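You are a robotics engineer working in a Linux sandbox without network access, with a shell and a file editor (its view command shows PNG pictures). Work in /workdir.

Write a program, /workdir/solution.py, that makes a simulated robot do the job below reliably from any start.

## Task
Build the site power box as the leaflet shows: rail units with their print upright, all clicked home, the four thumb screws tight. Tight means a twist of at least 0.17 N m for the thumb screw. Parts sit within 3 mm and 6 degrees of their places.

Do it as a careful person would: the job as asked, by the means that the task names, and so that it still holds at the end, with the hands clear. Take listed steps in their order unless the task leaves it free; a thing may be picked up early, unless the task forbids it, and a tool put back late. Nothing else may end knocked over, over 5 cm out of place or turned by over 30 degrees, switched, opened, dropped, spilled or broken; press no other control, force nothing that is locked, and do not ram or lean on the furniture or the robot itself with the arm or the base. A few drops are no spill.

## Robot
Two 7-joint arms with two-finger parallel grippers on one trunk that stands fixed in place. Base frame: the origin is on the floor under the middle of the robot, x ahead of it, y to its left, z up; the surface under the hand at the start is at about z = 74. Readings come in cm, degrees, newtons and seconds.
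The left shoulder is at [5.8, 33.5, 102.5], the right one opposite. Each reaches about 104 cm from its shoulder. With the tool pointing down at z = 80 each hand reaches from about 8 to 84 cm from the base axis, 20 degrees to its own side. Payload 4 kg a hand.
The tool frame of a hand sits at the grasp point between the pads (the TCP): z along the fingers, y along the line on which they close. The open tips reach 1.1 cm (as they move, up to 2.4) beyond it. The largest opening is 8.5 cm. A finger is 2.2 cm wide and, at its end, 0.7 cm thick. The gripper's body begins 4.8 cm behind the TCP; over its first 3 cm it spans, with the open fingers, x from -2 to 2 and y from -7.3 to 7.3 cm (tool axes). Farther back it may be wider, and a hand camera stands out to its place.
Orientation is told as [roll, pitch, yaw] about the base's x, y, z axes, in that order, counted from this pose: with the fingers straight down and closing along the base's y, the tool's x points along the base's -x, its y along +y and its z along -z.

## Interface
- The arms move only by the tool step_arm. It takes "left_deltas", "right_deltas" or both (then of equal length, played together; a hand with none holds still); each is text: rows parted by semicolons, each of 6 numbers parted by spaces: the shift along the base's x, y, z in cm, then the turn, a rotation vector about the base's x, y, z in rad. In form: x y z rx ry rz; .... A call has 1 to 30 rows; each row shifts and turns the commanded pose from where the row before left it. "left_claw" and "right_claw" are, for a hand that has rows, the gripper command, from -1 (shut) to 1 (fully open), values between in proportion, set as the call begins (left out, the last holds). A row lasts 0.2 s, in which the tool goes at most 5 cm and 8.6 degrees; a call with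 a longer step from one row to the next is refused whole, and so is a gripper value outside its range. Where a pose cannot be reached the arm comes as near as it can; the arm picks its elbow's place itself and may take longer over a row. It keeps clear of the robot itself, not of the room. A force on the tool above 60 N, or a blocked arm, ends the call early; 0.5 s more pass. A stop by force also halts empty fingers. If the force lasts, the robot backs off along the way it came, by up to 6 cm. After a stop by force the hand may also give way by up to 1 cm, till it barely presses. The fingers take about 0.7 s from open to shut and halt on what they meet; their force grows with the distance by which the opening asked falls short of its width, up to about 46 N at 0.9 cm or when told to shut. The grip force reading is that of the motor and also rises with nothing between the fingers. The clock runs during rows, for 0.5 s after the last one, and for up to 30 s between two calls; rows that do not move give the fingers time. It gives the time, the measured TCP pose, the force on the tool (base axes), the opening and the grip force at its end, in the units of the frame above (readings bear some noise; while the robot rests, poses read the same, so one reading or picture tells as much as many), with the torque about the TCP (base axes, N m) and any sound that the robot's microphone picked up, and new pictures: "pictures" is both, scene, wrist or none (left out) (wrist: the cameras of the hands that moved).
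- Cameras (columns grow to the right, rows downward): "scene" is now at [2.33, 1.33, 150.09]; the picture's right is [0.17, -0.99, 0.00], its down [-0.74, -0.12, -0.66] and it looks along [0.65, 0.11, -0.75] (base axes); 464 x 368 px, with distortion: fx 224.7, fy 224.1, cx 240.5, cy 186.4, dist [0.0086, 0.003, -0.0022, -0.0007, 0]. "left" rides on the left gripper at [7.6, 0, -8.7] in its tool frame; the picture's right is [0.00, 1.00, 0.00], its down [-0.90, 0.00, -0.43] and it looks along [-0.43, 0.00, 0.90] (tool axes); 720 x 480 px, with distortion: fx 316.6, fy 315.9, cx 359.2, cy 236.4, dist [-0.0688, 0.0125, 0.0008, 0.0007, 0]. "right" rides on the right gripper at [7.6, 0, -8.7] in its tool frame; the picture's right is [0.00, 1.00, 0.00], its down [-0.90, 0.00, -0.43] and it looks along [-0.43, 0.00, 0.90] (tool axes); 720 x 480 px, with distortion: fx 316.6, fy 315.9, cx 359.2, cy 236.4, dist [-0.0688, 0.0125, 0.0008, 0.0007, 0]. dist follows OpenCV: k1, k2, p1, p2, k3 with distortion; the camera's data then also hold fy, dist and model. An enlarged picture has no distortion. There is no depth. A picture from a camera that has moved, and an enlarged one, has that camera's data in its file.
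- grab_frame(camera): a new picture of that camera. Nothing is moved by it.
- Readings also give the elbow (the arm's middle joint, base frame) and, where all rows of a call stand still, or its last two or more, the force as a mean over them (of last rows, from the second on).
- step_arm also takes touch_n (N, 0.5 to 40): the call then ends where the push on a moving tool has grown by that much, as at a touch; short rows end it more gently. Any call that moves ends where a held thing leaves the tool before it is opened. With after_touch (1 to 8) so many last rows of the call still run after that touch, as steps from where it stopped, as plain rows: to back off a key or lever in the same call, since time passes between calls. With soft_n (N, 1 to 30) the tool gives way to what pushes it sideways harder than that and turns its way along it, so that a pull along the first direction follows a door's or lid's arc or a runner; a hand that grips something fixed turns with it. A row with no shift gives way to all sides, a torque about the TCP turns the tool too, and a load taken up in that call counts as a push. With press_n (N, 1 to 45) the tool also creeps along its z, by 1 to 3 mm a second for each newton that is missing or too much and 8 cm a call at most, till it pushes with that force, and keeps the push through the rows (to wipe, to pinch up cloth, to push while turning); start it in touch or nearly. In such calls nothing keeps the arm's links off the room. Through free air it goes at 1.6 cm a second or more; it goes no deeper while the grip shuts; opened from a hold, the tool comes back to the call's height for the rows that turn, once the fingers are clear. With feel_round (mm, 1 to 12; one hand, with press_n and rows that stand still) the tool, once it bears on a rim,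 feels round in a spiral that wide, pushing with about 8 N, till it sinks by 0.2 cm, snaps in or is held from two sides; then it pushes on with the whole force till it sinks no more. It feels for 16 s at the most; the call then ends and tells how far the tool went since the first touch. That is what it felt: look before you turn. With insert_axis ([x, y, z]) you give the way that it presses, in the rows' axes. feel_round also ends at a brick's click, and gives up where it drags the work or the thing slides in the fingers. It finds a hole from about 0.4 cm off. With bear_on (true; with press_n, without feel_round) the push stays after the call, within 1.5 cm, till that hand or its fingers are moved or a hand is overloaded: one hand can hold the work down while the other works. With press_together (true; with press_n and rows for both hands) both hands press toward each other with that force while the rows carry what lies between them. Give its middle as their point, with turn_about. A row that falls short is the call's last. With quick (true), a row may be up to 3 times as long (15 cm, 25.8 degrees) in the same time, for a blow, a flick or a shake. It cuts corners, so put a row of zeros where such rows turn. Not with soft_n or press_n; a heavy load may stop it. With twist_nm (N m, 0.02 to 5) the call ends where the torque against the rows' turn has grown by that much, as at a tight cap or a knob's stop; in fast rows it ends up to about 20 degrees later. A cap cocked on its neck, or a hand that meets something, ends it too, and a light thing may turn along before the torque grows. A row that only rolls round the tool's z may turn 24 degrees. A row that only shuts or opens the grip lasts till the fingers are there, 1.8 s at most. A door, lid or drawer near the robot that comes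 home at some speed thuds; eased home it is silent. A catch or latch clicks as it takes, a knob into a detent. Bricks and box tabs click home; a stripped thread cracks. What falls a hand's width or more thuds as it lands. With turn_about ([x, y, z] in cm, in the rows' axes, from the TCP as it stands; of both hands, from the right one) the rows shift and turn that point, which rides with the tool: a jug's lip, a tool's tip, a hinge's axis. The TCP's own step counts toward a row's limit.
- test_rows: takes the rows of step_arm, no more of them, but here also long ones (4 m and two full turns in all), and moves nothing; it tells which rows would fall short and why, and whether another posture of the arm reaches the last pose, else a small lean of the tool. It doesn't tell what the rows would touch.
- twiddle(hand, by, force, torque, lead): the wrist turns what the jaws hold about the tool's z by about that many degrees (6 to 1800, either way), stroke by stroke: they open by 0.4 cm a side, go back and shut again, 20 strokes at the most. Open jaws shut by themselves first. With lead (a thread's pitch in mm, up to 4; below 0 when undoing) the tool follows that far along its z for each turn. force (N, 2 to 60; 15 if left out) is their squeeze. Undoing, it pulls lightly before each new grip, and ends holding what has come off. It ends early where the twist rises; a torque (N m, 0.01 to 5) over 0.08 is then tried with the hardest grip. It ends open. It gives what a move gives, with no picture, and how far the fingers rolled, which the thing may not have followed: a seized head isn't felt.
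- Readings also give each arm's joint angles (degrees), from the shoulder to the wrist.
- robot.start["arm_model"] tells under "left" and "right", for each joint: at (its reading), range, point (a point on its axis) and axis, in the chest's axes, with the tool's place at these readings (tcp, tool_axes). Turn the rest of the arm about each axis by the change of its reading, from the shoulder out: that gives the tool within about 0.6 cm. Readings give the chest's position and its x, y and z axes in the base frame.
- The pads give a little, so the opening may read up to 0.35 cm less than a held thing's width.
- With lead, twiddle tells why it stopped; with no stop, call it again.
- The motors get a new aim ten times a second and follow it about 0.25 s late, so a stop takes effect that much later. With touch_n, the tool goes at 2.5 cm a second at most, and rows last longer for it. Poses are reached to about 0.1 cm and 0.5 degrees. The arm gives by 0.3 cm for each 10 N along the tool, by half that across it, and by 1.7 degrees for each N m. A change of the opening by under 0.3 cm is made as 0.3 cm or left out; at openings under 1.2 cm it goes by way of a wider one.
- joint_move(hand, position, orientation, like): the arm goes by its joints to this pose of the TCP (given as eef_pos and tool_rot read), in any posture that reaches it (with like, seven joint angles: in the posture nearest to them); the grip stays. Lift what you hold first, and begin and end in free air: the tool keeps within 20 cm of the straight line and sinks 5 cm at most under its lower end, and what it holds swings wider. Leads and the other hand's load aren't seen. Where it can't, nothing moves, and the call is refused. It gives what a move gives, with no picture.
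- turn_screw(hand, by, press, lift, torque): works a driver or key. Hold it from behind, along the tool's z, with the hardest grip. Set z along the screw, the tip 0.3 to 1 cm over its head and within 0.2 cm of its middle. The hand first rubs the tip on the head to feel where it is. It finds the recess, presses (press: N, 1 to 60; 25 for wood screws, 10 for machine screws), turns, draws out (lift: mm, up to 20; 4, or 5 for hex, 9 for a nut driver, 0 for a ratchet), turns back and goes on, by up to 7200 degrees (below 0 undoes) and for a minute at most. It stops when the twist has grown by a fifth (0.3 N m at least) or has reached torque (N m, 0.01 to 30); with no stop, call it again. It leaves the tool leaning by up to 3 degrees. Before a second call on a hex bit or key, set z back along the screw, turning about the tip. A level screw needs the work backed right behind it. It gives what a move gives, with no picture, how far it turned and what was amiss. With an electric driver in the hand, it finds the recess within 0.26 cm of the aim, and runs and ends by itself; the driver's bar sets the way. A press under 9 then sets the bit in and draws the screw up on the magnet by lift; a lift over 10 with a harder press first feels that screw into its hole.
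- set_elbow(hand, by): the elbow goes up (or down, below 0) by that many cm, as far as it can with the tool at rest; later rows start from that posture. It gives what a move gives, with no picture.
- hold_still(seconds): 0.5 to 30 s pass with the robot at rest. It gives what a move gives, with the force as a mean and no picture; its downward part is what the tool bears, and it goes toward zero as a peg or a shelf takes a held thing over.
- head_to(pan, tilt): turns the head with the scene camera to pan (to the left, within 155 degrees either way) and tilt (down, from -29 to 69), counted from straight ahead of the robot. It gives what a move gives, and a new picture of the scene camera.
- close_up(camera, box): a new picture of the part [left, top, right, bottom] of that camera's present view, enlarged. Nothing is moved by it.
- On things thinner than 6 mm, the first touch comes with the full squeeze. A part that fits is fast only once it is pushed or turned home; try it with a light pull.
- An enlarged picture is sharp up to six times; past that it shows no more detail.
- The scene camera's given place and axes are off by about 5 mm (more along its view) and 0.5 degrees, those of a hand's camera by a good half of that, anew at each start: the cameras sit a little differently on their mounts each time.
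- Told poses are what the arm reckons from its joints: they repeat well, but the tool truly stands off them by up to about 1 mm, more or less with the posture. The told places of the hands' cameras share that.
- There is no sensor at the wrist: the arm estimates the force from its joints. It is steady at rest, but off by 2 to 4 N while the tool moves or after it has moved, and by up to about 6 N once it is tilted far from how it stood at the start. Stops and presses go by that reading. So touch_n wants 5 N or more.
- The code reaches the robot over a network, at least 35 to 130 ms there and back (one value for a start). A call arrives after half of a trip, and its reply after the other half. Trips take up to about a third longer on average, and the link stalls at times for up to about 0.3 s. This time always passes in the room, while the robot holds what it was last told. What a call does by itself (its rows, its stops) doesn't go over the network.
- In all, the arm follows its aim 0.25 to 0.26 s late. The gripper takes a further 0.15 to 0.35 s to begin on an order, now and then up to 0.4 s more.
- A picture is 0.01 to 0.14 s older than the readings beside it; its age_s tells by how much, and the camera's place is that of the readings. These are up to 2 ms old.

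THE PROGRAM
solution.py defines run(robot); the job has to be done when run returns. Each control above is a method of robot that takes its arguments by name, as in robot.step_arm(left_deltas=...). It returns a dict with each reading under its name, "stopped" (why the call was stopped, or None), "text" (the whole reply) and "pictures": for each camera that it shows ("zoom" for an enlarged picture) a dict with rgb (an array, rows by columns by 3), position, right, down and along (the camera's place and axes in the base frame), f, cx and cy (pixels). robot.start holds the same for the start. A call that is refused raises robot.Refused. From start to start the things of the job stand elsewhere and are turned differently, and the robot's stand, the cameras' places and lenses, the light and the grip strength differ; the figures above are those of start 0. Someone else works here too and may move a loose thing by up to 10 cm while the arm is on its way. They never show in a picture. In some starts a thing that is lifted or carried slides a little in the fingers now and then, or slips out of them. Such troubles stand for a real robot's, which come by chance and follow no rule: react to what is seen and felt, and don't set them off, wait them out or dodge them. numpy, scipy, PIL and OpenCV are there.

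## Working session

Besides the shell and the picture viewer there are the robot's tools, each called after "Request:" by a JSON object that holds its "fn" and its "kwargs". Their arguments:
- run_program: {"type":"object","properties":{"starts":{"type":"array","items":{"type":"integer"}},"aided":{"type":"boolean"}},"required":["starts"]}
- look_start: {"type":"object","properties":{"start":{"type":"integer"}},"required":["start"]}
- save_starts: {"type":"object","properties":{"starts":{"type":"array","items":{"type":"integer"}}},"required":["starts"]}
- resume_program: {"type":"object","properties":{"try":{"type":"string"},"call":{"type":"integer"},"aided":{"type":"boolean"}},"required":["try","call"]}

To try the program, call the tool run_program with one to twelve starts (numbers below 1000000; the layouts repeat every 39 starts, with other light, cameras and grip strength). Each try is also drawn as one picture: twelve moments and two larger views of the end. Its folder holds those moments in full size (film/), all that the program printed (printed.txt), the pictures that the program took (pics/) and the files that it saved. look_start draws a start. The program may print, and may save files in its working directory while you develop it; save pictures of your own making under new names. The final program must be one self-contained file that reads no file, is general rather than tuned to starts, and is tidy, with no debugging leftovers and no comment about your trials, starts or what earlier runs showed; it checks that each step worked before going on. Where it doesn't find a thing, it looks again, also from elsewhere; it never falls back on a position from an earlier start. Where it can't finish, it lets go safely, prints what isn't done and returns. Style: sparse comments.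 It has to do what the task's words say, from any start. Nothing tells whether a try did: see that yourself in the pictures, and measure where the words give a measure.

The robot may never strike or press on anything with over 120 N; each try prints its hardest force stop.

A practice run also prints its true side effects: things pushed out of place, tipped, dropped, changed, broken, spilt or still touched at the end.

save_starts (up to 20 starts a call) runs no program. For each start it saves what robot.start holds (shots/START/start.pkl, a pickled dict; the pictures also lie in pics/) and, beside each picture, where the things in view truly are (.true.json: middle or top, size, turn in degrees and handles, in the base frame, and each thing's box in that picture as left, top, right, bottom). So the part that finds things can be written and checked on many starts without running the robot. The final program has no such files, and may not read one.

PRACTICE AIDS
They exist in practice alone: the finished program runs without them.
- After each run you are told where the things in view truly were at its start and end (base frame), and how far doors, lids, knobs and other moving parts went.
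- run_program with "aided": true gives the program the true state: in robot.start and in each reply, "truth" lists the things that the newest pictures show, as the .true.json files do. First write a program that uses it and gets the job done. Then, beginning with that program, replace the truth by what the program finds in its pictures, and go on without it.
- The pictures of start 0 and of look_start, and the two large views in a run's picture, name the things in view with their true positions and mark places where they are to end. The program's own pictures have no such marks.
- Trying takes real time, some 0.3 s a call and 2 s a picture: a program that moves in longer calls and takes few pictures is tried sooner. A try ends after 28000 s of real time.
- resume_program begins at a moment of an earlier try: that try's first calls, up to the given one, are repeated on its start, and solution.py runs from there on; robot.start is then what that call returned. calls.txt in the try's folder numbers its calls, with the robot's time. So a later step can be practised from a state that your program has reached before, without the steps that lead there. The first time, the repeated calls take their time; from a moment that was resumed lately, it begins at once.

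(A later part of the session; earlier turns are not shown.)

```bash
cd /workdir && cat src/00_head.py src/05_col.py src/10_shape.py src/20_pic.py src/40_arm.py
```

```text
"""Builds the site power box. Lengths are in cm, angles in degrees, poses are 4x4 matrices."""
import itertools

import cv2
import numpy as np
from scipy.ndimage import gaussian_filter1d
from scipy.spatial import ConvexHull
from scipy.spatial.transform import Rotation

X, Y, Z = np.eye(3)
DOWN = np.diag([-1.0, 1.0, -1.0])
TABLE_Z = 74.0
HANDS = ("left", "right")


class Failed(Exception):
    """A step did not work; the caller may look again and retry."""


def turn(axis, degrees):
    a = np.radians(np.asarray(degrees, float))
    i, j = {"x": (1, 2), "y": (2, 0), "z": (0, 1)}[axis]
    m = np.zeros(a.shape + (3, 3))
    m[..., 3 - i - j, 3 - i - j] = 1
    m[..., i, i] = m[..., j, j] = np.cos(a)
    m[..., j, i] = np.sin(a)
    m[..., i, j] = -np.sin(a)
    return m


def pose(position=(0, 0, 0), rotation=np.eye(3)):
    position, rotation = np.asarray(position, float), np.asarray(rotation, float)
    m = np.zeros(np.broadcast_shapes(position.shape[:-1], rotation.shape[:-2]) + (4, 4))
    m[..., :3, :3], m[..., :3, 3], m[..., 3, 3] = rotation, position, 1
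    return m


def inv(m):
    return np.linalg.inv(m)


def apply(m, points):
    return np.asarray(points, float) @ np.swapaxes(m[..., :3, :3], -1, -2) + (m[..., None, :3, 3] if m.ndim > 2 else m[:3, 3])


def shifted(m, by):
    return pose(by) @ m


def unit(v):
    return v / (np.linalg.norm(v, axis=-1, keepdims=True) + 1e-12)


def rotvec(rotation):
    return Rotation.from_matrix(rotation).as_rotvec()


def spin(vector):
    return Rotation.from_rotvec(vector).as_matrix()


def angle(a, b):
    return np.degrees(np.linalg.norm(rotvec(a[:3, :3] @ b[:3, :3].T)))


def distance(a, b):
    return np.linalg.norm(a[..., :3, 3] - b[..., :3, 3], axis=-1)


def heading(m):
    return np.degrees(np.arctan2(m[1, 0], m[0, 0]))


# Colour in full light, and the range of brightness that a surface may show, against a table of COLOURS["table"].
COLOURS = {
    "table": ((100, 140, 128), 0.45, 1.25),
    "white": ((222, 214, 198), 0.75, 1.2),
    "grey": ((140, 137, 135), 0.8, 1.2),
    "black": ((42, 40, 40), 0.1, 1.5),
    "red": ((185, 35, 32), 0.75, 1.25),
    "orange": ((235, 110, 40), 0.8, 1.15),
    "green": ((45, 140, 65), 0.75, 1.25),
    "blue": ((45, 100, 195), 0.7, 1.25),
    "yellow": ((230, 185, 35), 0.75, 1.15),
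    "slate": ((108, 104, 106), 0.75, 1.25),
    "floor": ((160, 150, 142), 0.6, 1.25),
    "steel": ((170, 172, 170), 0.5, 1.5),
    "copper": ((190, 110, 55), 0.5, 1.4),
    "wood": ((225, 185, 135), 0.8, 1.15),
    "paper": ((220, 202, 178), 0.6, 1.2),
    "glass": ((104, 128, 128), 0.8, 1.2),
}
MATERIALS = list(COLOURS)
TINTS = np.array([c for c, _, _ in COLOURS.values()], np.float32)


# ---------------------------------------------------------------- shapes

def block(material, x, y, z, top=0.0, bottom=0.0):
    """A box with bevelled top or bottom edges; a single number means minus to plus."""
    (x0, x1), (y0, y1) = [(-v, v) if np.isscalar(v) else sorted(v) for v in (x, y)]
    levels = [(z[0], bottom), (z[0] + bottom, 0), (z[1] - top, 0), (z[1], top)]
    return material, np.array([(a, b, h) for h, k in levels for a in (x0 + k, x1 - k) for b in (y0 + k, y1 - k)])


def drum(material, profile, x=0.0, y=0.0, sides=24):
    """A turned solid from (height, radius) pairs."""
    a = np.arange(sides) * 2 * np.pi / sides + np.pi / 2
    return material, np.array([(x + r * c, y + r * s, h) for h, r in profile for c, s in zip(np.cos(a), np.sin(a))])


def disc(material, radius, height, x=0.0, y=0.0):
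    return drum(material, [(height - 0.05, radius), (height + 0.01, radius)], x, y, sides=16)


def moved(solid, by):
    return solid[0], apply(by, solid[1])


class Shape:
    """A union of convex solids; those without a material are holes."""

    def __init__(self, solids):
        self.solids = solids
        planes, owners, edges, faces = [], [], [], []
        for index, (_, points) in enumerate(solids):
            hull = ConvexHull(points)
            own, face = np.unique(hull.equations.round(5) + 0.0, axis=0, return_inverse=True)
            face = face.ravel()
            for i, k in zip(*np.nonzero(face[:, None] < face[hull.neighbors])):
                edges.append(points[np.delete(hull.simplices[i], k)])
                faces.append((len(planes) + face[i], len(planes) + face[hull.neighbors[i, k]]))
            planes += list(own)
            owners += [index] * len(own)
        self.planes, self.owner = np.array(planes, np.float32), np.array(owners)
        self.edges, self.faces = np.array(edges), np.array(faces)
        self.first = np.searchsorted(self.owner, np.arange(len(solids)))
        self.hollow = np.array([m is None for m, _ in solids])
        self.material = np.array([MATERIALS.index(m) if m else -1 for m, _ in solids])
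        self.sharp = np.sum(self.planes[self.faces[:, 0], :3] * self.planes[self.faces[:, 1], :3], 1) < 0.8
        points = np.vstack([p for m, p in solids if m])
        self.corners = points[ConvexHull(points).vertices]
        self.centre = (points.min(0) + points.max(0)) / 2
        self.radius = np.linalg.norm(points - self.centre, axis=1).max()

    def cast(self, eye, targets):
        """Along rays from the eye: depth (1 at the target), material and surface normal."""
        height = -(self.planes[:, :3] @ eye.astype(np.float32) + self.planes[:, 3])
        slope = self.planes[:, :3] @ (targets - eye).T.astype(np.float32)
        slope[np.abs(slope) < 1e-9] = 1e-9
        t = height[:, None] / slope
        enter = np.maximum.reduceat(np.where(slope < 0, t, -1e9), self.first)
        leave = np.minimum.reduceat(np.where(slope > 0, t, 1e9), self.first)
        for h in np.flatnonzero(self.hollow):
            inside = (enter >= enter[h]) & (enter < leave[h]) & ~self.hollow[:, None]
            enter = np.where(inside, leave[h], enter)
        enter = np.where((enter < leave) & (enter > 0) & ~self.hollow[:, None], enter, np.inf)
        solid, depth = enter.argmin(0), enter.min(0)
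        plane = (t == depth).argmax(0)
        normal = self.planes[plane, :3] * np.where(self.hollow[self.owner[plane]], -1, 1)[:, None]
        return depth, np.where(np.isfinite(depth), self.material[solid], -1), normal

    def outline(self, eye, spacing):
        """Points on the edges that may show from the eye, with their directions."""
        facing = (self.planes[:, :3] @ eye + self.planes[:, 3] > 0)[self.faces]
        hollow = self.hollow[self.owner[self.faces[:, 0]]]
        chosen = np.flatnonzero(np.where(hollow, self.sharp, (facing[:, 0] != facing[:, 1]) | (facing[:, 0] & self.sharp)))
        start, along = self.edges[chosen, 0], self.edges[chosen, 1] - self.edges[chosen, 0]
        counts = (np.linalg.norm(along, axis=1) / spacing + chosen * 0.618 % 1).astype(int)
        edge = np.repeat(np.arange(len(chosen)), counts)
        share = (np.arange(len(edge)) - np.repeat(counts.cumsum() - counts, counts) + 0.5) / counts[edge]
        return start[edge] + share[:, None] * along[edge], unit(along[edge]), chosen[edge], share


def camera_pose(picture):
    u, _, v = np.linalg.svd(np.c_[picture["right"], picture["down"], picture["along"]])
    return pose(picture["position"], u @ v)


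# ---------------------------------------------------------------- arms

class Kinematics:
    UPPER, FORE = 42.08, 31.43
    SWIVELS = np.arange(-45.0, 61.0, 15.0)

    def __init__(self, start, hand):
        model = start["arm_model"][hand]
        points = np.array(model["point"]) + start["chest position"]
        self.side = 1 if hand == "left" else -1
        self.signs = np.array([-self.side, 1, self.side, 1, self.side, 1, self.side])
        self.shoulder = np.r_[points[0, :2], points[1, 2]]
        self.hand = np.linalg.norm(np.subtract(model["tcp"], model["point"][5]))
        self.limits = np.array(model["range"])
        self.flange = np.eye(3)
        self.flange = self.chain(model["at"])[0][:3, :3].T @ np.array(model["tool_axes"]).T

    def chain(self, joints):
        """Tool pose, and each joint's axis and place."""
        frame, place, axes, places = np.eye(3), self.shoulder, [], []
        for k, length in enumerate((0, 0, self.UPPER, 0, self.FORE, 0, self.hand)):
            axes.append(self.signs[k] * frame[:, 1 if k % 2 else 2])
            places.append(place)
            frame = frame @ turn("y" if k % 2 else "z", self.signs[k] * joints[k])
            place = place + length * frame[:, 2]
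        return pose(place, frame @ self.flange), np.array(axes), np.array(places)

    def margin(self, joints):
        return np.minimum(joints - self.limits[:, 0], self.limits[:, 1] - joints)

    def solve(self, tools):
        """Best elbow-up posture for each tool pose, and its strain (inf when out of reach)."""
        tools = np.asarray(tools)
        reach = (tools[..., :3, 3] - self.hand * tools[..., :3, 2] - self.shoulder)[..., None, :]
        span = np.linalg.norm(reach, axis=-1, keepdims=True)
        out = reach / span
        along = (self.UPPER ** 2 - self.FORE ** 2 + span ** 2) / (2 * span)
        aside = unit(np.cross(Z, out))
        swivel = np.radians(self.SWIVELS)[:, None]
        bend = np.cos(swivel) * np.cross(out, aside) + self.side * np.sin(swivel) * aside
        elbow = along * out + np.sqrt(np.maximum(self.UPPER ** 2 - along ** 2, 0)) * bend

        def polar(v):
            return np.degrees(np.arctan2(v[..., 1], v[..., 0])), np.degrees(np.arccos(np.clip(unit(v)[..., 2], -1, 1)))

        j1, j2 = polar(elbow)
        frame = turn("z", j1) @ turn("y", j2)
        j3, j4 = polar(np.einsum("...ji,...j->...i", frame, reach - elbow))
        wrist = np.swapaxes(frame @ turn("z", j3) @ turn("y", j4), -1, -2) @ tools[..., None, :3, :3] @ self.flange.T
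        j5, j6 = polar(wrist[..., 2])
        j7 = np.degrees(np.arctan2(wrist[..., 2, 1], -wrist[..., 2, 0]))
        joints = np.stack([j1, j2, j3, j4, j5, j6, j7], -1) * self.signs
        margin = self.margin(joints)[..., [0, 1, 2, 4, 5, 6]].min(-1)
        slack = self.UPPER + self.FORE - span[..., 0]
        strain = (((self.SWIVELS - 7) / 45) ** 2 + (np.maximum(25 - margin, 0) / 12) ** 2
                  + (np.maximum(25 - j6, 0) / 12) ** 2 + (np.maximum(4 - slack, 0) / 2) ** 2)
        strain[(margin < 5) | (slack < 0.8) | (j4 > 138) | (j6 < 8)] = np.inf
        best = strain.argmin(-1)[..., None]
        return np.take_along_axis(joints, best[..., None], -2)[..., 0, :], np.take_along_axis(strain, best, -1)[..., 0]

    def strain(self, tools):
        return self.solve(tools)[1]

    def follow(self, joints, path):
        """Posture after following the path with least joint motion, or None if a joint runs out."""
        joints = np.array(joints, float)
        for goal in path:
            for _ in range(3):
                tool, axes, places = self.chain(joints)
                jacobian = np.r_[np.cross(axes, tool[:3, 3] - places).T / 100, axes.T]
                error = np.r_[(goal[:3, 3] - tool[:3, 3]) / 100, rotvec(goal[:3, :3] @ tool[:3, :3].T)]
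                joints += np.degrees(jacobian.T @ np.linalg.solve(jacobian @ jacobian.T + 1e-5 * np.eye(6), error))
            if self.margin(joints).min() < 1 or np.linalg.norm(error) > 0.01:
                return None
        return joints


def glide(a, b, extra_turns=0, step=4.8, turn_step=8.3):
    """Poses from a to b; the roll about the tool axis may go the long way round."""
    axis = np.cross(a[:3, 2], b[:3, 2])
    swing = unit(axis) * np.arctan2(np.linalg.norm(axis), a[:3, 2] @ b[:3, 2])
    roll = heading((spin(swing) @ a[:3, :3]).T @ b[:3, :3]) + 360 * extra_turns
    n = int(max(1, np.ceil(distance(a, b) / step), np.ceil(np.hypot(np.degrees(np.linalg.norm(swing)), roll) / turn_step)))
    t = np.arange(1, n + 1)[:, None] / n
    return list(pose(a[:3, 3] + t * (b[:3, 3] - a[:3, 3]), spin(t * swing) @ a[:3, :3] @ turn("z", t[:, 0] * roll)))


class Arm:
    def __init__(self, robot, name, readings):
        self.robot, self.name, self.readings = robot, name, readings
        self.kin = Kinematics(robot.start, name)
        self.aim = self.tool
        self.mount = inv(self.tool) @ camera_pose(robot.start["pictures"][name])
        self.correction = np.eye(4)

    def reading(self, key):
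        return np.array(self.readings[f"{self.name}_{key}"], float)

    @property
    def tool(self):
        return pose(self.reading("eef_pos"), Rotation.from_euler("xyz", self.reading("tool_rot"), degrees=True).as_matrix() @ DOWN)

    @property
    def gap(self):
        return float(self.reading("finger_gap"))

    def call(self, control, **arguments):
        reply = getattr(self.robot, control)(**arguments)
        self.readings.update(reply)
        return reply

    def run(self, path, opening=None, **options):
        """Plays tool poses as rows; returns the last reply."""
        claw = {} if opening is None else {f"{self.name}_claw": float(np.clip(opening / 4.26 - 1, -1, 1))}
        for first in range(0, len(path), 30):
            rows = []
            for goal in path[first:first + 30]:
                row = np.r_[goal[:3, 3] - self.aim[:3, 3], rotvec(goal[:3, :3] @ self.aim[:3, :3].T)]
                rows.append(" ".join(f"{v:.5f}" for v in row))
                self.aim = goal
            reply = self.call("step_arm", **{f"{self.name}_deltas": ";".join(rows)}, **claw, **options)
            if reply["stopped"] or "press_n" in options or "soft_n" in options:
                self.aim = self.tool
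            if reply["stopped"]:
                break
        return reply

    def line(self, goal, step=4.8, **options):
        return self.run(glide(self.aim, goal, step=step), **options)

    def grip(self, opening):
        self.run([self.aim], opening=opening)

    def swing(self, goal):
        joints, strain = self.kin.solve(goal)
        like = {"like": joints.round(1).tolist()} if np.isfinite(strain) else {}
        euler = Rotation.from_matrix(goal[:3, :3] @ DOWN).as_euler("xyz", degrees=True)
        self.call("joint_move", hand=self.name, position=goal[:3, 3].tolist(), orientation=euler.tolist(), **like)
        self.aim = goal
```

```bash
cd /workdir && cat my/t4.py my/meas.py my/m1.py my/v0.py my/lib0.py my/mont.py
```

```text
import time,pickle
from PIL import Image
dbg=[]
def table_frame(pic):
    cam=camera_pose(pic)
    xs,ys=np.arange(0,141.),np.arange(-110,111.)
    P=np.stack(np.broadcast_arrays(xs[:,None],ys[None,:],TABLE_Z),-1).reshape(-1,3)
    q=apply(inv(cam),P); K=np.array([[pic['f'],0,pic['cx']],[0,pic['fy'],pic['cy']],[0,0,1.]])
    uv=cv2.projectPoints(q,np.zeros(3),np.zeros(3),K,np.array(pic['dist'],float))[0].reshape(len(xs),len(ys),2).astype(np.float32)
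    im=cv2.remap(pic['rgb'],uv[...,0],uv[...,1],cv2.INTER_LINEAR).astype(np.float32)+5
    r,g,b=np.log(im).transpose(2,0,1)
    c=np.stack([g-r,b-r],-1); mid=c[35:95,60:170].reshape(-1,2); mid=mid[(mid[:,0]>0.12)&(mid[:,0]>mid[:,1]-0.15)]
    ref=np.median(mid[mid[:,1]>np.median(mid[:,1])],0)
    teal=np.exp(-(np.linalg.norm(c-ref,axis=-1)/0.15)**4).astype(np.float32)
    dbg.append(teal)
    sc=cv2.boxFilter(teal,-1,(130,70),normalize=False,borderType=cv2.BORDER_CONSTANT)
    i,j=np.unravel_index(sc.argmax(),sc.shape)
    return xs[i]-0.5,ys[j]-0.5
def run(robot):
    w0=time.time()
    rd=dict(robot.start); A={h:Arm(robot,h,rd) for h in HANDS}
    cx,cy=table_frame(robot.start['pictures']['scene']); print('table',cx,cy)
    def go(a,T):
        best=None
        for ex in (0,1,-1):
            path=glide(a.aim,T,ex); q=a.kin.follow(a.reading('joint angles'),path)
            if q is not None and (best is None or len(path)<len(best[0])): best=path,q
        t0=rd['time_s']
        if best is None: print('swing'); a.swing(T)
        else:
            r=a.run(best[0]); print('rows',len(best[0]),'dt %.1f'%(rd['time_s']-t0),r['stopped'],'dq',np.round(a.reading('joint angles')-best[1]),np.round(a.reading('joint angles')),'err %.2f %.2f'%(distance(a.tool,T),angle(a.tool,T)))
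    def look(a,c,yaw):
        R=turn('z',yaw)@turn('y',25.5)@DOWN
        for back in range(0,30):
            T=pose(np.array(c)-[back,0,0]-R@a.mount[:3,3],R)
            if a.kin.strain(T)<3: break
        go(a,T); r=robot.close_up(camera=a.name,box=[150,10,570,290])
        if 'truth' in r: pickle.dump(r['truth'],open('truth%d.pkl'%len(shots),'wb'))
        shots.append(1)
    shots=[]
    for a in A.values(): a.line(pose([a.aim[0,3],a.aim[1,3],109],DOWN))
    L,R=A['left'],A['right']
    go(L,pose([40,45,109],turn('z',180)@DOWN))
    for x,y in [(-28,-44),(-2,-44),(-2,-17),(-28,-17)]: look(R,[cx+x,cy+y,120],180)
    go(R,pose([35,-45,109],turn('z',180)@DOWN))
    for x,y in [(-28,42),(-2,42),(-2,12),(-28,12)]: look(L,[cx+x,cy+y,120],180)
    go(L,pose([35,45,109],turn('z',180)@DOWN))
    robot.grab_frame(camera='scene')
    print('real',time.time()-w0,w0)
import sys; sys.path.insert(0,'/workdir/my')
exec(open('/workdir/src/00_head.py').read()+open('/workdir/src/05_col.py').read()+open('/workdir/src/10_shape.py').read())
from v0 import load,loadj,Image
def shade(n): return 0.45+0.55*np.clip(n[:,2],0,1)
def proj(p,C,P):
    q=apply(inv(C),P); return q[:,:2]/q[:,2:]*p.K[0,0]+p.K[:2,2]
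def samples(sh,T,p,C,sp=6,off=1.2):
    eye=apply(inv(T),C[:3,3]); px=np.linalg.norm(eye-sh.centre)/p.K[0,0]
    P,D,e,s=sh.outline(eye,sp*px)
    uv=proj(p,C,apply(T,P)); ok=(uv>8).all(1)&(uv<[712,474]).all(1)&(apply(inv(C)@T,P)[:,2]>3)
    P,D,e,s,uv=P[ok],D[ok],e[ok],s[ok],uv[ok]
    side=unit(np.cross(D,P-eye)); pl=np.linalg.norm(P-eye,axis=1)[:,None]/p.K[0,0]
    d0,m0,n0=sh.cast(eye,P-side*pl*off); d1,m1,n1=sh.cast(eye,P+side*pl*off)
    c0=np.where(m0[:,None]>=0,TINTS[m0]*shade(n0@T[:3,:3].T)[:,None],TINTS[0]*.85); c1=np.where(m1[:,None]>=0,TINTS[m1]*shade(n1@T[:3,:3].T)[:,None],TINTS[0]*.85)
    dn=np.minimum(d0,d1); ok=(abs(dn-1)*np.linalg.norm(P-eye,axis=1)<0.25)&(np.linalg.norm(c1-c0,axis=1)>12)
    t=unit(proj(p,C,apply(T,P+D*.01))-uv); n=t[:,::-1]*[1,-1]
    n*=np.sign(np.sum(n*(proj(p,C,apply(T,P+side*.01))-uv),1))[:,None]
    return P[ok],e[ok],s[ok],uv[ok],n[ok],(c1-c0)[ok]
def match(p,uv,n,dc,L):
    s=np.arange(-L-2,L+2.01,.5); t=n[:,::-1]*[1,-1]; im=p.rgb.astype(np.float32); pr=0
    for k in(-2,0,2):
        m=(uv[:,None]+s[None,:,None]*n[:,None]+k*t[:,None]).astype(np.float32); pr=pr+cv2.remap(im,m[...,0],m[...,1],cv2.INTER_LINEAR,borderMode=cv2.BORDER_REPLICATE)/3
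    g=gaussian_filter1d(pr,2,axis=1,order=1)*2; a=np.einsum('nsc,nc->ns',g,unit(dc))
    pk=(a[:,1:-1]>a[:,:-2])&(a[:,1:-1]>=a[:,2:])&(a[:,1:-1]>1.5)
    w=np.where(pk,a[:,1:-1],0); k=np.argsort(-w,1)[:,:3]; i=np.arange(len(w))[:,None]
    den=a[i,k]-2*a[i,k+1]+a[i,k+2]; pos=s[k+1]+.25*(a[i,k]-a[i,k+2])/np.where(den<0,den,-1e9)
    w=w[i,k]; return pos,w/(w+6)
def twist(v): return pose(v[:3],spin(v[3:]))
def bundle(objs,pics,par,free,D0=np.zeros(6),fixD=False,sched=((25,10),(14,5),(8,2.5),(5,1.5),(4,1),(4,.7)),picsig=(0.04,0.0006),fs=False):
    """objs: list of (builder, poseparams[x,y,yaw,dz], rest, picture names)"""
    names=list(pics); x=np.r_[D0,0,np.zeros(6*len(names)),np.concatenate([o[1] for o in objs]),[par[k] for k in free]]
    i0=7+6*len(names); i1=i0+4*len(objs); x0=x.copy(); f0={n:pics[n].K[0,0] for n in names}
    sig=np.r_[[1e-5]*6 if fixD else [.3,.3,.3,.006,.006,.006],.005 if fs else 1e-7,np.tile([picsig[0]]*3+[picsig[1]]*3,len(names)),np.tile([2,2,5,.05],len(objs)),[.3]*len(free)]
    def state(x):
        pp=dict(par); pp.update(zip(free,x[i1:]))
        Cs={n:pose(pics[n].c,pics[n].R)@twist(x[7+6*i:13+6*i])@twist(x[:6]) for i,n in enumerate(names)}
        for n in names: pics[n].K[0,0]=f0[n]*(1+x[6])
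        Ts=[pose([x[i0+4*i],x[i0+4*i+1],74+x[i0+4*i+3]],turn('z',x[i0+4*i+2]))@(o[2](pp) if callable(o[2]) else o[2]) for i,o in enumerate(objs)]
        return pp,Cs,Ts
    for L,sg in sched:
        pp,Cs,Ts=state(x); S=[]; shs=[]
        for j,o in enumerate(objs):
            so=o[0](pp); sh=Shape(so); V=np.vstack([q for _,q in so]); shs.append(sh)
            own=sh.owner[sh.faces[:,0]]; st=np.r_[0,np.cumsum([len(q) for _,q in so])]
            idx=np.array([[st[w]+np.abs(so[w][1]-v).sum(1).argmin() for v in ed] for ed,w in zip(sh.edges,own)])
            for n in o[3]:
                P,e,s,uv,nn,dc=samples(sh,Ts[j],pics[n],Cs[n])
                if len(P): S.append((j,n,idx[e],s,uv,nn)+match(pics[n],uv,nn,dc,L))
        def pred(x):
            pp,Cs,Ts=state(x); Vs=[np.vstack([q for _,q in o[0](pp)]) for o in objs]
            return np.concatenate([np.sum((proj(pics[n],Cs[n],apply(Ts[j],Vs[j][ix[:,0]]*(1-s[:,None])+Vs[j][ix[:,1]]*s[:,None]))-uv)*nn,1) for j,n,ix,s,uv,nn,_,_ in S])
        r0=pred(x); J=np.array([(pred(x+np.eye(len(x))[k]*1e-5)-r0)/1e-5 for k in range(len(x))]).T
        pos=np.vstack([q[6] for q in S]); w=np.vstack([q[7] for q in S]); d=np.zeros(len(x))
        for it in range(8):
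            r=pos-(J@d)[:,None]; rho=w*np.exp(-r**2/2/sg**2); rho/=rho.sum(1,keepdims=True)+.1
            W=rho.sum(1)/sg**2/10; y=(rho*pos).sum(1)/(rho.sum(1)+1e-9)
            H=J.T@(J*W[:,None])+np.diag(1/sig**2); d=np.linalg.solve(H,J.T@(W*y)-(x-x0)/sig**2)
        x=x+d; r=pos-(J@d)[:,None]
    print('inl %.2f rms %.2f'%(rho.sum(1).mean(),np.sqrt((rho*r**2).sum()/rho.sum())))
    sd=np.sqrt(np.diag(np.linalg.inv(H))); pp,Cs,Ts=state(x)
    print('D',x[:3].round(3),np.degrees(x[3:6]).round(3),'f',x[6].round(5),'picrms',x[7:i0].reshape(-1,6).std(0).round(4)); print('poses',x[i0:i1].reshape(-1,4).round(2).tolist())
    print(' '.join('%s=%.3f%s'%(k,v,'?' if e>.03 else '') for k,v,e in zip(free,x[i1:],sd[i1:])))
    def draw(n):
        im=pics[n].rgb.copy()
        for j,o in enumerate(objs):
            if n in o[3]:
                for u in samples(Shape(o[0](pp)),Ts[j],pics[n],Cs[n])[3]: cv2.circle(im,tuple((u*16).round().astype(int)),14,(255,0,255),-1,cv2.LINE_AA,4)
        return im
    return pp,x[:6],Cs,Ts,draw
def show(ims,cols=2,f='/workdir/my/m.png'):
    ims=[cv2.resize(i,(720,482)) for i in ims]; ims+= [ims[0]*0]*(-len(ims)%cols)
    Image.fromarray(np.vstack([np.hstack(ims[i:i+cols]) for i in range(0,len(ims),cols)])).save(f)
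from meas import *
def case(p):
    g=type('P',(),p); s=[block('floor',14.4,9.1,(0,g.fl))]
    H=g.H; a,b=g.a,g.b; t=g.t
    s+=[block('black',a,(b-t,b),(0,H)),block('black',a,(-b,-b+t),(0,H)),block('black',(a-t,a),b,(0,H)),block('black',(-a,-a+t),(g.s1,b),(0,H)),block('black',(-a,-a+t),(-b,g.s0),(0,H)),block('black',(-a,-a+t),(g.s0,g.s1),(0,g.sz))]
    for x in(-1,1):
        for y in(-1,1): s+=[drum('black',[(0,g.br),(H,g.br)],x*g.bx,y*g.by)]
    s+=[block('steel',(g.r0,g.r0+2*g.p2+7*g.p1),(g.ry-g.rw,g.ry+g.rw),(0,g.rz))]
    for x in g.r0+np.r_[0,g.p2,2*g.p2+g.p1*np.arange(8)]: s+=[block('black',(x-g.rt,x+g.rt),(g.ry-g.rl,g.ry+g.rl),(0,g.rh),top=.08)]
    for x in(-g.px,0,g.px):
        for k in(-1,1): s+=[block('black',(x+k*g.pa,x+k*(g.pa+g.pt)),(g.py-g.pb-g.pt,g.py+g.pb+g.pt),(0,g.ph),top=.08),block('black',(x-g.pa-g.pt,x+g.pa+g.pt),(g.py+k*g.pb,g.py+k*(g.pb+g.pt)),(0,g.ph),top=.08)]
    for k in(-1,1):
        s+=[block('black',(g.cx+k*g.c1,g.cx+k*(g.c1+g.ct)),(g.cy-g.cw-g.ct,g.cy+g.cw+g.ct),(0,g.ch),top=.08)]
        for j in(-1,1): s+=[block('black',(g.cx+k*g.c0,g.cx+k*(g.c1+.1)),(g.cy+j*g.cw,g.cy+j*(g.cw+g.ct)),(0,g.ch),top=.08)]
    return s
cp=dict(fl=.4,H=5.4,a=14.5,b=9.2,t=.35,s0=-1.3,s1=1.4,sz=2.0,br=.75,bx=13.4,by=8.1,r0=-11.25,p2=3.9,p1=2.1,ry=4.1,rw=1.75,rz=.9,rt=.12,rl=2.3,rh=1.4,px=7.2,pa=2.05,pb=1.8,pt=.25,py=-5.0,ph=1.4,cx=0,c1=7.5,c0=6.2,ct=.25,cy=-.5,cw=.55,ch=1.6)
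def cover(p):
    g=type('P',(),p); r=g.kr
    pl=np.vstack([drum('yellow',[(g.k0,r),(g.k1,r)],x*(g.ka-r),y*(g.kb-r),16)[1] for x in(-1,1) for y in(-1,1)])
    s=[('yellow',pl),block(None,g.wa,(g.wy-g.wb,g.wy+g.wb),(g.k0-.01,g.k1+.01))]
    s+=[drum(None,[(g.k0-.01,g.orr),(g.k1+.01,g.orr)],x,g.oy) for x in(-g.ox,0,g.ox)]
    s+=[disc('black',g.hr,g.k1,x*g.hx,y*g.hy) for x in(-1,1) for y in(-1,1)]
    s+=[block('black',g.ga,(g.gy-g.gb,g.gy+g.gb),(g.g0,g.g1),top=.1,bottom=.1)]+[block('black',(k*g.gi,k*g.ga),(g.gy-g.gb,g.gy+g.gb),(g.k1,g.g0+.3)) for k in(-1,1)]
    for k in(-1,1):
        s+=[block('yellow',(k*g.e0,k*(g.e0+g.et)),(g.wy-g.el,g.wy+g.el),(g.k1,g.eh),top=.08)]
        for j in(-1,1): s+=[block('yellow',(k*g.f0,k*g.f1),(g.wy+j*g.fy,g.wy+j*(g.fy+g.et)),(g.k1,g.eh),top=.08)]
    return s
kp=dict(kr=.7,k0=.6,k1=.9,ka=14.5,kb=9.2,wa=11.45,wy=4.1,wb=2.35,orr=2.3,ox=7.5,oy=-5.4,hr=.35,hx=13.3,hy=8.0,ga=5,gy=-1.1,gb=.65,g0=3.1,g1=4.3,gi=4,e0=12.1,et=.3,el=1.5,eh=1.4,f0=7.4,f1=9.8,fy=2.75)
def strip(p):
    g=type('P',(),p); return [block('wood',g.sa,g.sb,(0,g.sh))]+[disc('black',g.sr,g.sh,x*g.sp) for x in(-1.5,-.5,.5,1.5)]
sp=dict(sa=8.5,sb=1.4,sh=1.4,sr=.33,sp=4.5)
if __name__=='__main__':
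    d='/workdir/runs/007_start29/'
    cn='c_all c_all2 c_all3 c_t0 c_t1 c_t2 c_t3 c_slot c_slot2 c_rib c_rib2 c_pock c_clip c_boss'.split(); kn='cov_all cov_side2 win_all win_side c_slot c_all2 c_all3'.split(); sn='strip strip2 c_all2 c_all3'.split()
    pics={n:load(d+n) for n in cn+kn+sn}; par={**cp,**kp,**sp}
    O=[(case,[50,5,-90,0],np.eye(4),cn),(cover,[53.9,38.9,89,0],np.eye(4),kn),(strip,[36,5,-90,0],np.eye(4),sn)]
    pp,D,Cs,Ts,draw=bundle(O,pics,par,list(par),sched=((35,16),(25,10),(20,7),(14,5),(8,2.5),(5,1.5),(4,1),(4,.7)),fs=True)
    import pickle; pickle.dump((pp,D,Cs,Ts),open('/workdir/my/m1.pkl','wb'))
    show([draw(n) for n in ['c_all','c_rib2','c_clip','cov_all','cov_side2','c_all3']])
import numpy as np, cv2, pickle, json
from PIL import Image
class Pic:
    def __init__(s,d,rgb=None):
        s.rgb=d['rgb'] if rgb is None else rgb
        s.c=np.array(d['position'],float); R=np.c_[d['right'],d['down'],d['along']]; u,_,v=np.linalg.svd(R); s.R=u@v
        s.K=np.array([[d['f'],0,d['cx']],[0,d.get('fy',d['f']),d['cy']],[0,0,1.]]); s.dist=np.array(d.get('dist',np.zeros(5)),float); s.d=d
    def proj(s,P):
        P=np.asarray(P,float); q=(P.reshape(-1,3)-s.c)@s.R
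        x,y=q[:,0]/q[:,2],q[:,1]/q[:,2]; r=x*x+y*y; k1,k2,p1,p2,k3=s.dist; g=1+r*(k1+r*(k2+r*k3))
        u=x*g+2*p1*x*y+p2*(r+2*x*x); v=y*g+p1*(r+2*y*y)+2*p2*x*y
        return np.c_[u*s.K[0,0]+s.K[0,2],v*s.K[1,1]+s.K[1,2]].reshape(P.shape[:-1]+(2,))
    def ray(s,uv):
        n=cv2.undistortPoints(np.array(uv,float).reshape(-1,1,2),s.K,s.dist)[:,0]
        return np.c_[n,np.ones(len(n))]@s.R.T
    def on(s,uv,z):
        r=s.ray(uv); return s.c+r*((z-s.c[2])/r[:,2])[:,None]
    def rect(s,o,ex,ey,w,h,res):
        u,v=np.meshgrid(np.arange(int(w/res))*res,np.arange(int(h/res))*res)
        m=s.proj(np.array(o)+u[...,None]*np.array(ex)+v[...,None]*np.array(ey)).astype(np.float32)
        return cv2.remap(s.rgb,m[...,0],m[...,1],cv2.INTER_LINEAR)
def load(f):
    d=pickle.load(open(f+'.pkl','rb')); return Pic(d,np.array(Image.open(f+'.png').convert('RGB')))
def loadj(f):
    return Pic(json.load(open(f+'.json')),np.array(Image.open(f+'.png').convert('RGB')))
def tri(obs):
    A=np.zeros((3,3)); b=np.zeros(3)
    for p,uv in obs:
        r=p.ray(uv)[0]; r/=np.linalg.norm(r); M=np.eye(3)-np.outer(r,r); A+=M; b+=M@p.c
    return np.linalg.solve(A,b)
import numpy as np, pickle
from scipy.spatial.transform import Rotation as Rot
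from PIL import Image
R0=np.diag([-1.,1,-1])
CAMP=np.array([7.6,0,-8.7]); 
_a=np.arctan2(0.4305,0.9026)
CAMR=np.array([[0,1,0],[-np.cos(_a),0,-np.sin(_a)],[-np.sin(_a),0,np.cos(_a)]]).T
def rpy2R(rpy): return Rot.from_euler('xyz',rpy,degrees=True).as_matrix()@R0
def R2rpy(R): return Rot.from_matrix(R@R0.T).as_euler('xyz',degrees=True)
def Rz(a): return Rot.from_euler('z',a,degrees=True).as_matrix()
def Ry(a): return Rot.from_euler('y',a,degrees=True).as_matrix()
def Rx(a): return Rot.from_euler('x',a,degrees=True).as_matrix()
class B:
    def __init__(s,robot): s.r=robot; s.st=dict(robot.start); s.log=[]
    def pose(s,h): return np.array(s.st[h+'_eef_pos'],float), rpy2R(s.st[h+'_tool_rot'])
    def upd(s,r):
        s.st.update({k:v for k,v in r.items()}); return r
    def goto(s,h,p,R,step=3.5,astep=7.5,**kw):
        p0,Ra=s.pose(h); d=np.array(p,float)-p0; w=Rot.from_matrix(R@Ra.T).as_rotvec()
        n=int(max(1,np.ceil(np.linalg.norm(d)/step),np.ceil(np.degrees(np.linalg.norm(w))/astep)))
        row=' '.join('%.5f'%v for v in np.r_[d/n,w/n])
        while n>0:
            k=min(n,30); n-=k
            r=s.upd(s.r.step_arm(**{h+'_deltas':';'.join([row]*k)},**kw))
            if r['stopped']: print('stopped',r['stopped']); break
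        return r
    def jm(s,h,p,R,**kw):
        return s.upd(s.r.joint_move(hand=h,position=[float(v) for v in p],orientation=[float(v) for v in R2rpy(R)],**kw))
    def campose(s,target,dist,yaw,lean):
        """tool pose whose camera looks at target; lean = view angle from the vertical"""
        R=Rz(yaw)@Ry(np.degrees(_a)-lean)@R0
        c=np.array(target,float)-dist*(R@CAMR[:,2])
        return c-R@CAMP,R
    def zoom(s,h,name,size,centre=(359,236)):
        b=[centre[0]-size*.75,centre[1]-size*.5,centre[0]+size*.75,centre[1]+size*.5]
        r=s.r.close_up(camera=h,box=[int(v) for v in b]); z=r['pictures']['zoom']
        s.save(name,z,h,r); return z
    def grab(s,h,name):
        r=s.r.grab_frame(camera=h); z=r['pictures'][h]; s.save(name,z,h,r); return z
    def save(s,name,z,h,r):
        Image.fromarray(z['rgb']).save(name+'.png')
        d={k:v for k,v in z.items() if k!='rgb'}
        d['tool']=s.pose(h) if h!='scene' else None; d['truth']=r.get('truth')
        pickle.dump(d,open(name+'.pkl','wb'))
import sys
from PIL import Image, ImageDraw
# usage: mont.py out cols scale files...
out,cols,sc=sys.argv[1],int(sys.argv[2]),float(sys.argv[3]); fs=sys.argv[4:]
ims=[Image.open(f).convert('RGB') for f in fs]
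w=int(max(i.width for i in ims)*sc); h=int(max(i.height for i in ims)*sc)
M=Image.new('RGB',(w*cols,h*((len(ims)+cols-1)//cols)))
for k,(i,f) in enumerate(zip(ims,fs)):
    i=i.resize((int(i.width*sc),int(i.height*sc)),Image.LANCZOS); ImageDraw.Draw(i).text((3,3),f.split('/')[-1][:-4],fill=(255,0,255))
    M.paste(i,((k%cols)*w,(k//cols)*h))
M.save(out)
```

```bash
cd /workdir && ls runs/005_start0 runs/007_start29 runs/006_start29 && python my/mont.py my/m.png 3 0.8 runs/005_start0/{mcb_top,mcb_front,mcb_back,surge_top,out_top,yel_side,gland_top,gland_side,gland_side2,bus_side,bus_top,win_side}.png
```

```text
runs/005_start0:
bus_side.pkl
bus_side.png
bus_top.pkl
bus_top.png
calls.txt
case_side.pkl
case_side.png
cover_side.pkl
cover_side.png
film
film.png
gland_side.pkl
gland_side.png
gland_side2.pkl
gland_side2.png
gland_top.pkl
gland_top.png
mcb_back.pkl
mcb_back.png
mcb_front.pkl
mcb_front.png
mcb_top.pkl
mcb_top.png
out_top.pkl
out_top.png
pics
printed.txt
solution.py
surge_top.pkl
surge_top.png
win_side.pkl
win_side.png
yel_side.pkl
yel_side.png

runs/006_start29:
calls.txt
closed.pkl
closed.png
film
film.png
grip_front_-1.pkl
grip_front_-1.png
grip_front_0.pkl
grip_front_0.png
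grip_front_1.pkl
grip_front_1.png
grip_side_0.pkl
grip_side_0.png
pics
printed.txt
solution.py

runs/007_start29:
c_all.pkl
c_all.png
c_all2.pkl
c_all2.png
c_all3.pkl
c_all3.png
c_boss.pkl
c_boss.png
c_clip.pkl
c_clip.png
c_pock.pkl
c_pock.png
c_rib.pkl
c_rib.png
c_rib2.pkl
c_rib2.png
c_slot.pkl
c_slot.png
c_slot2.pkl
c_slot2.png
c_t0.pkl
c_t0.png
c_t1.pkl
c_t1.png
c_t2.pkl
c_t2.png
c_t3.pkl
c_t3.png
calls.txt
cov_all.pkl
cov_all.png
cov_side2.pkl
cov_side2.png
film
film.png
pics
printed.txt
solution.py
strip.pkl
strip.png
strip2.pkl
strip2.png
win_all.pkl
win_all.png
win_side.pkl
win_side.png
win_side2.pkl
win_side2.png
```

View /workdir/my/m.png

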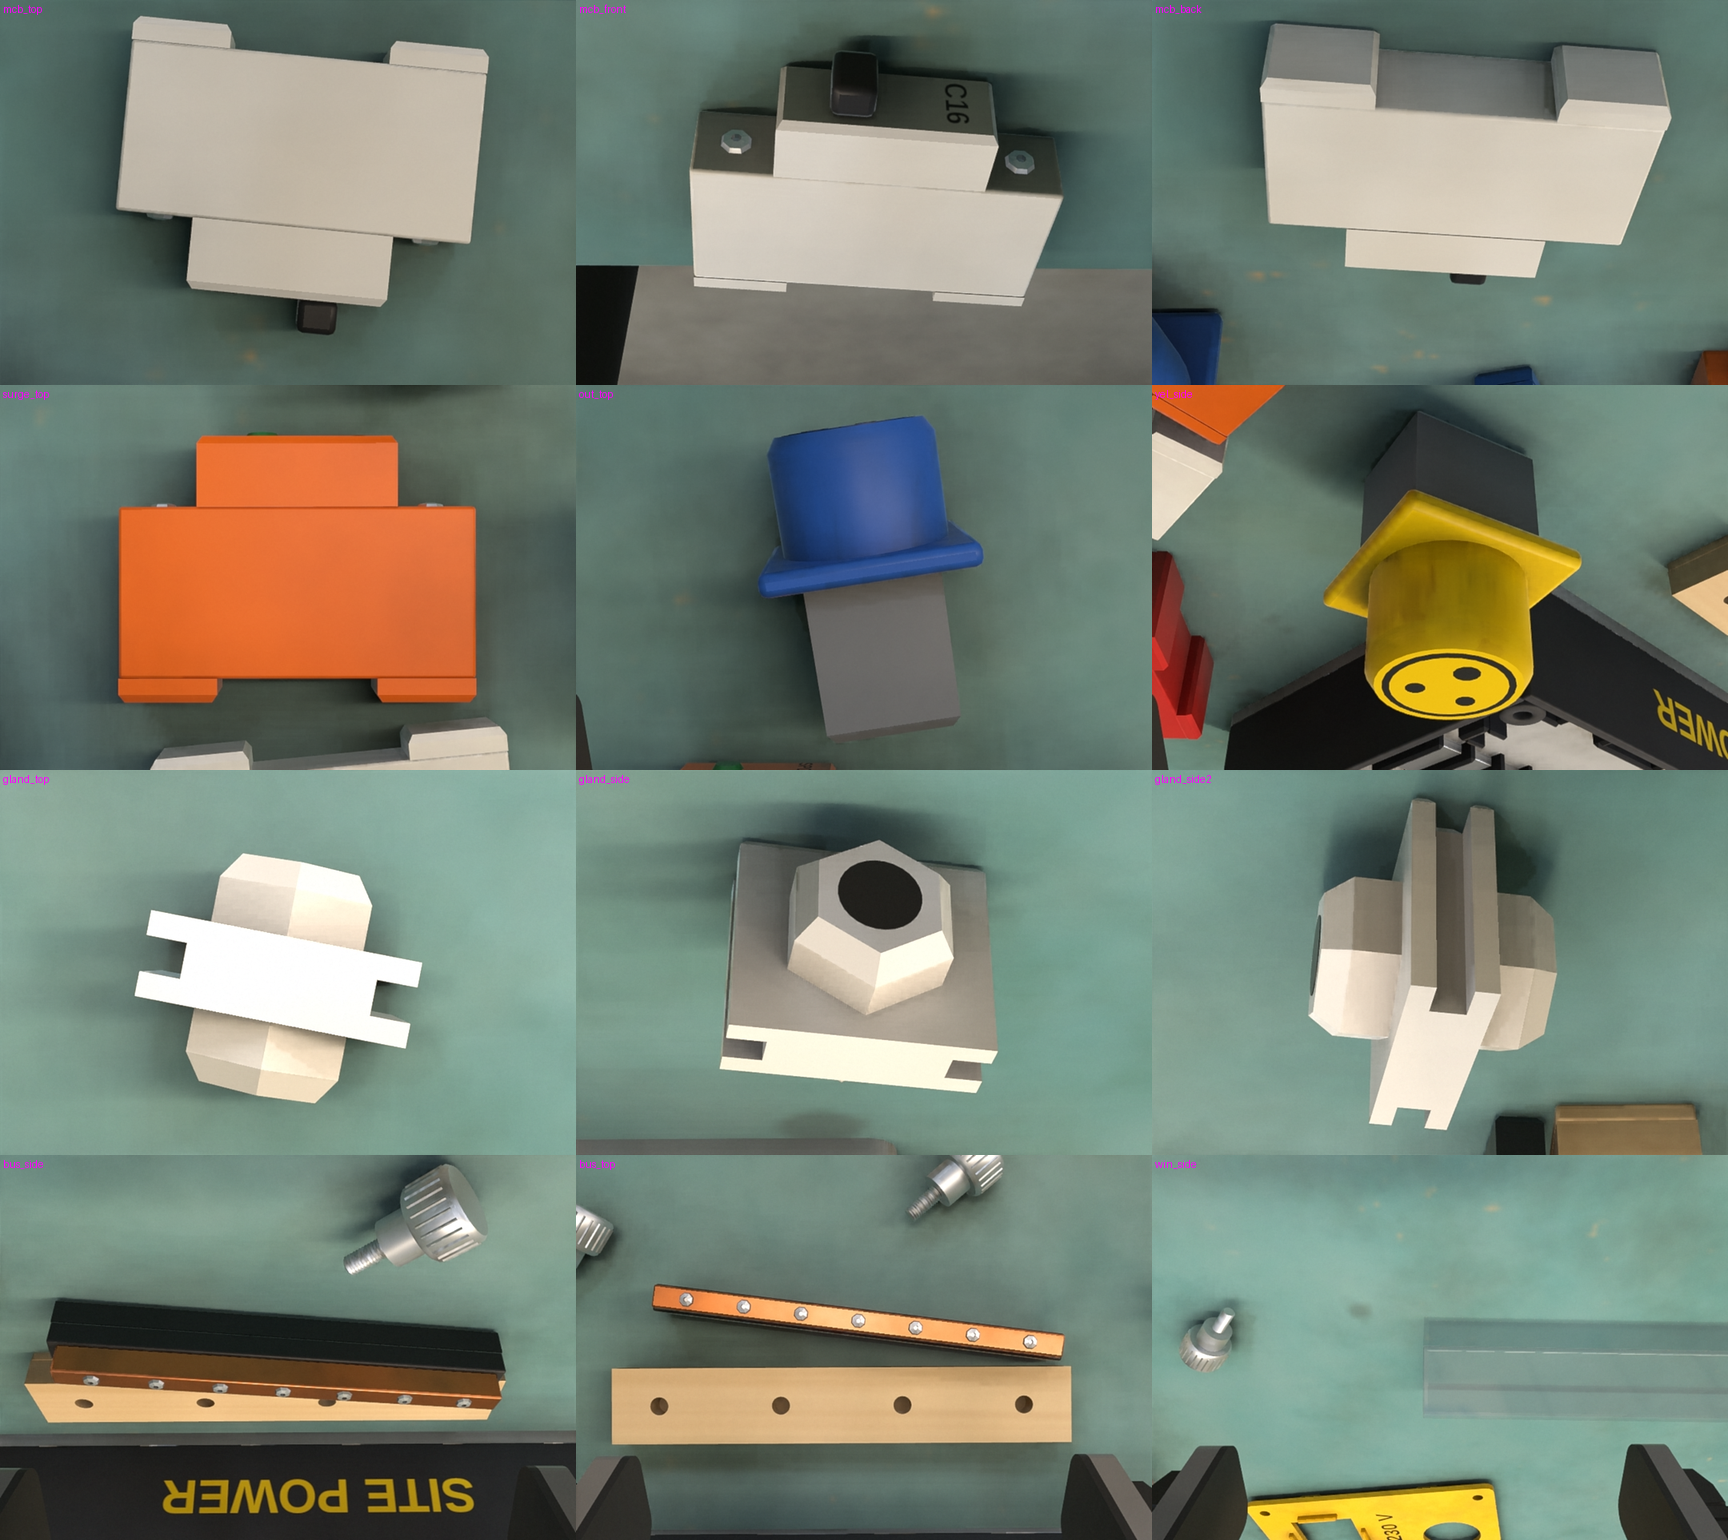

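```bash
cd /workdir && python my/mont.py my/m.png 3 0.8 runs/007_start29/{c_all,c_rib2,c_clip,c_pock,c_slot2,c_boss,cov_all,cov_side2,win_side2}.png runs/006_start29/{grip_front_0,grip_side_0,closed}.png; python my/mont.py my/m2.png 4 0.65 runs/008_start38/pics/*_zoom.png runs/008_start3/pics/*_zoom.png
```

```text
(no output)
```

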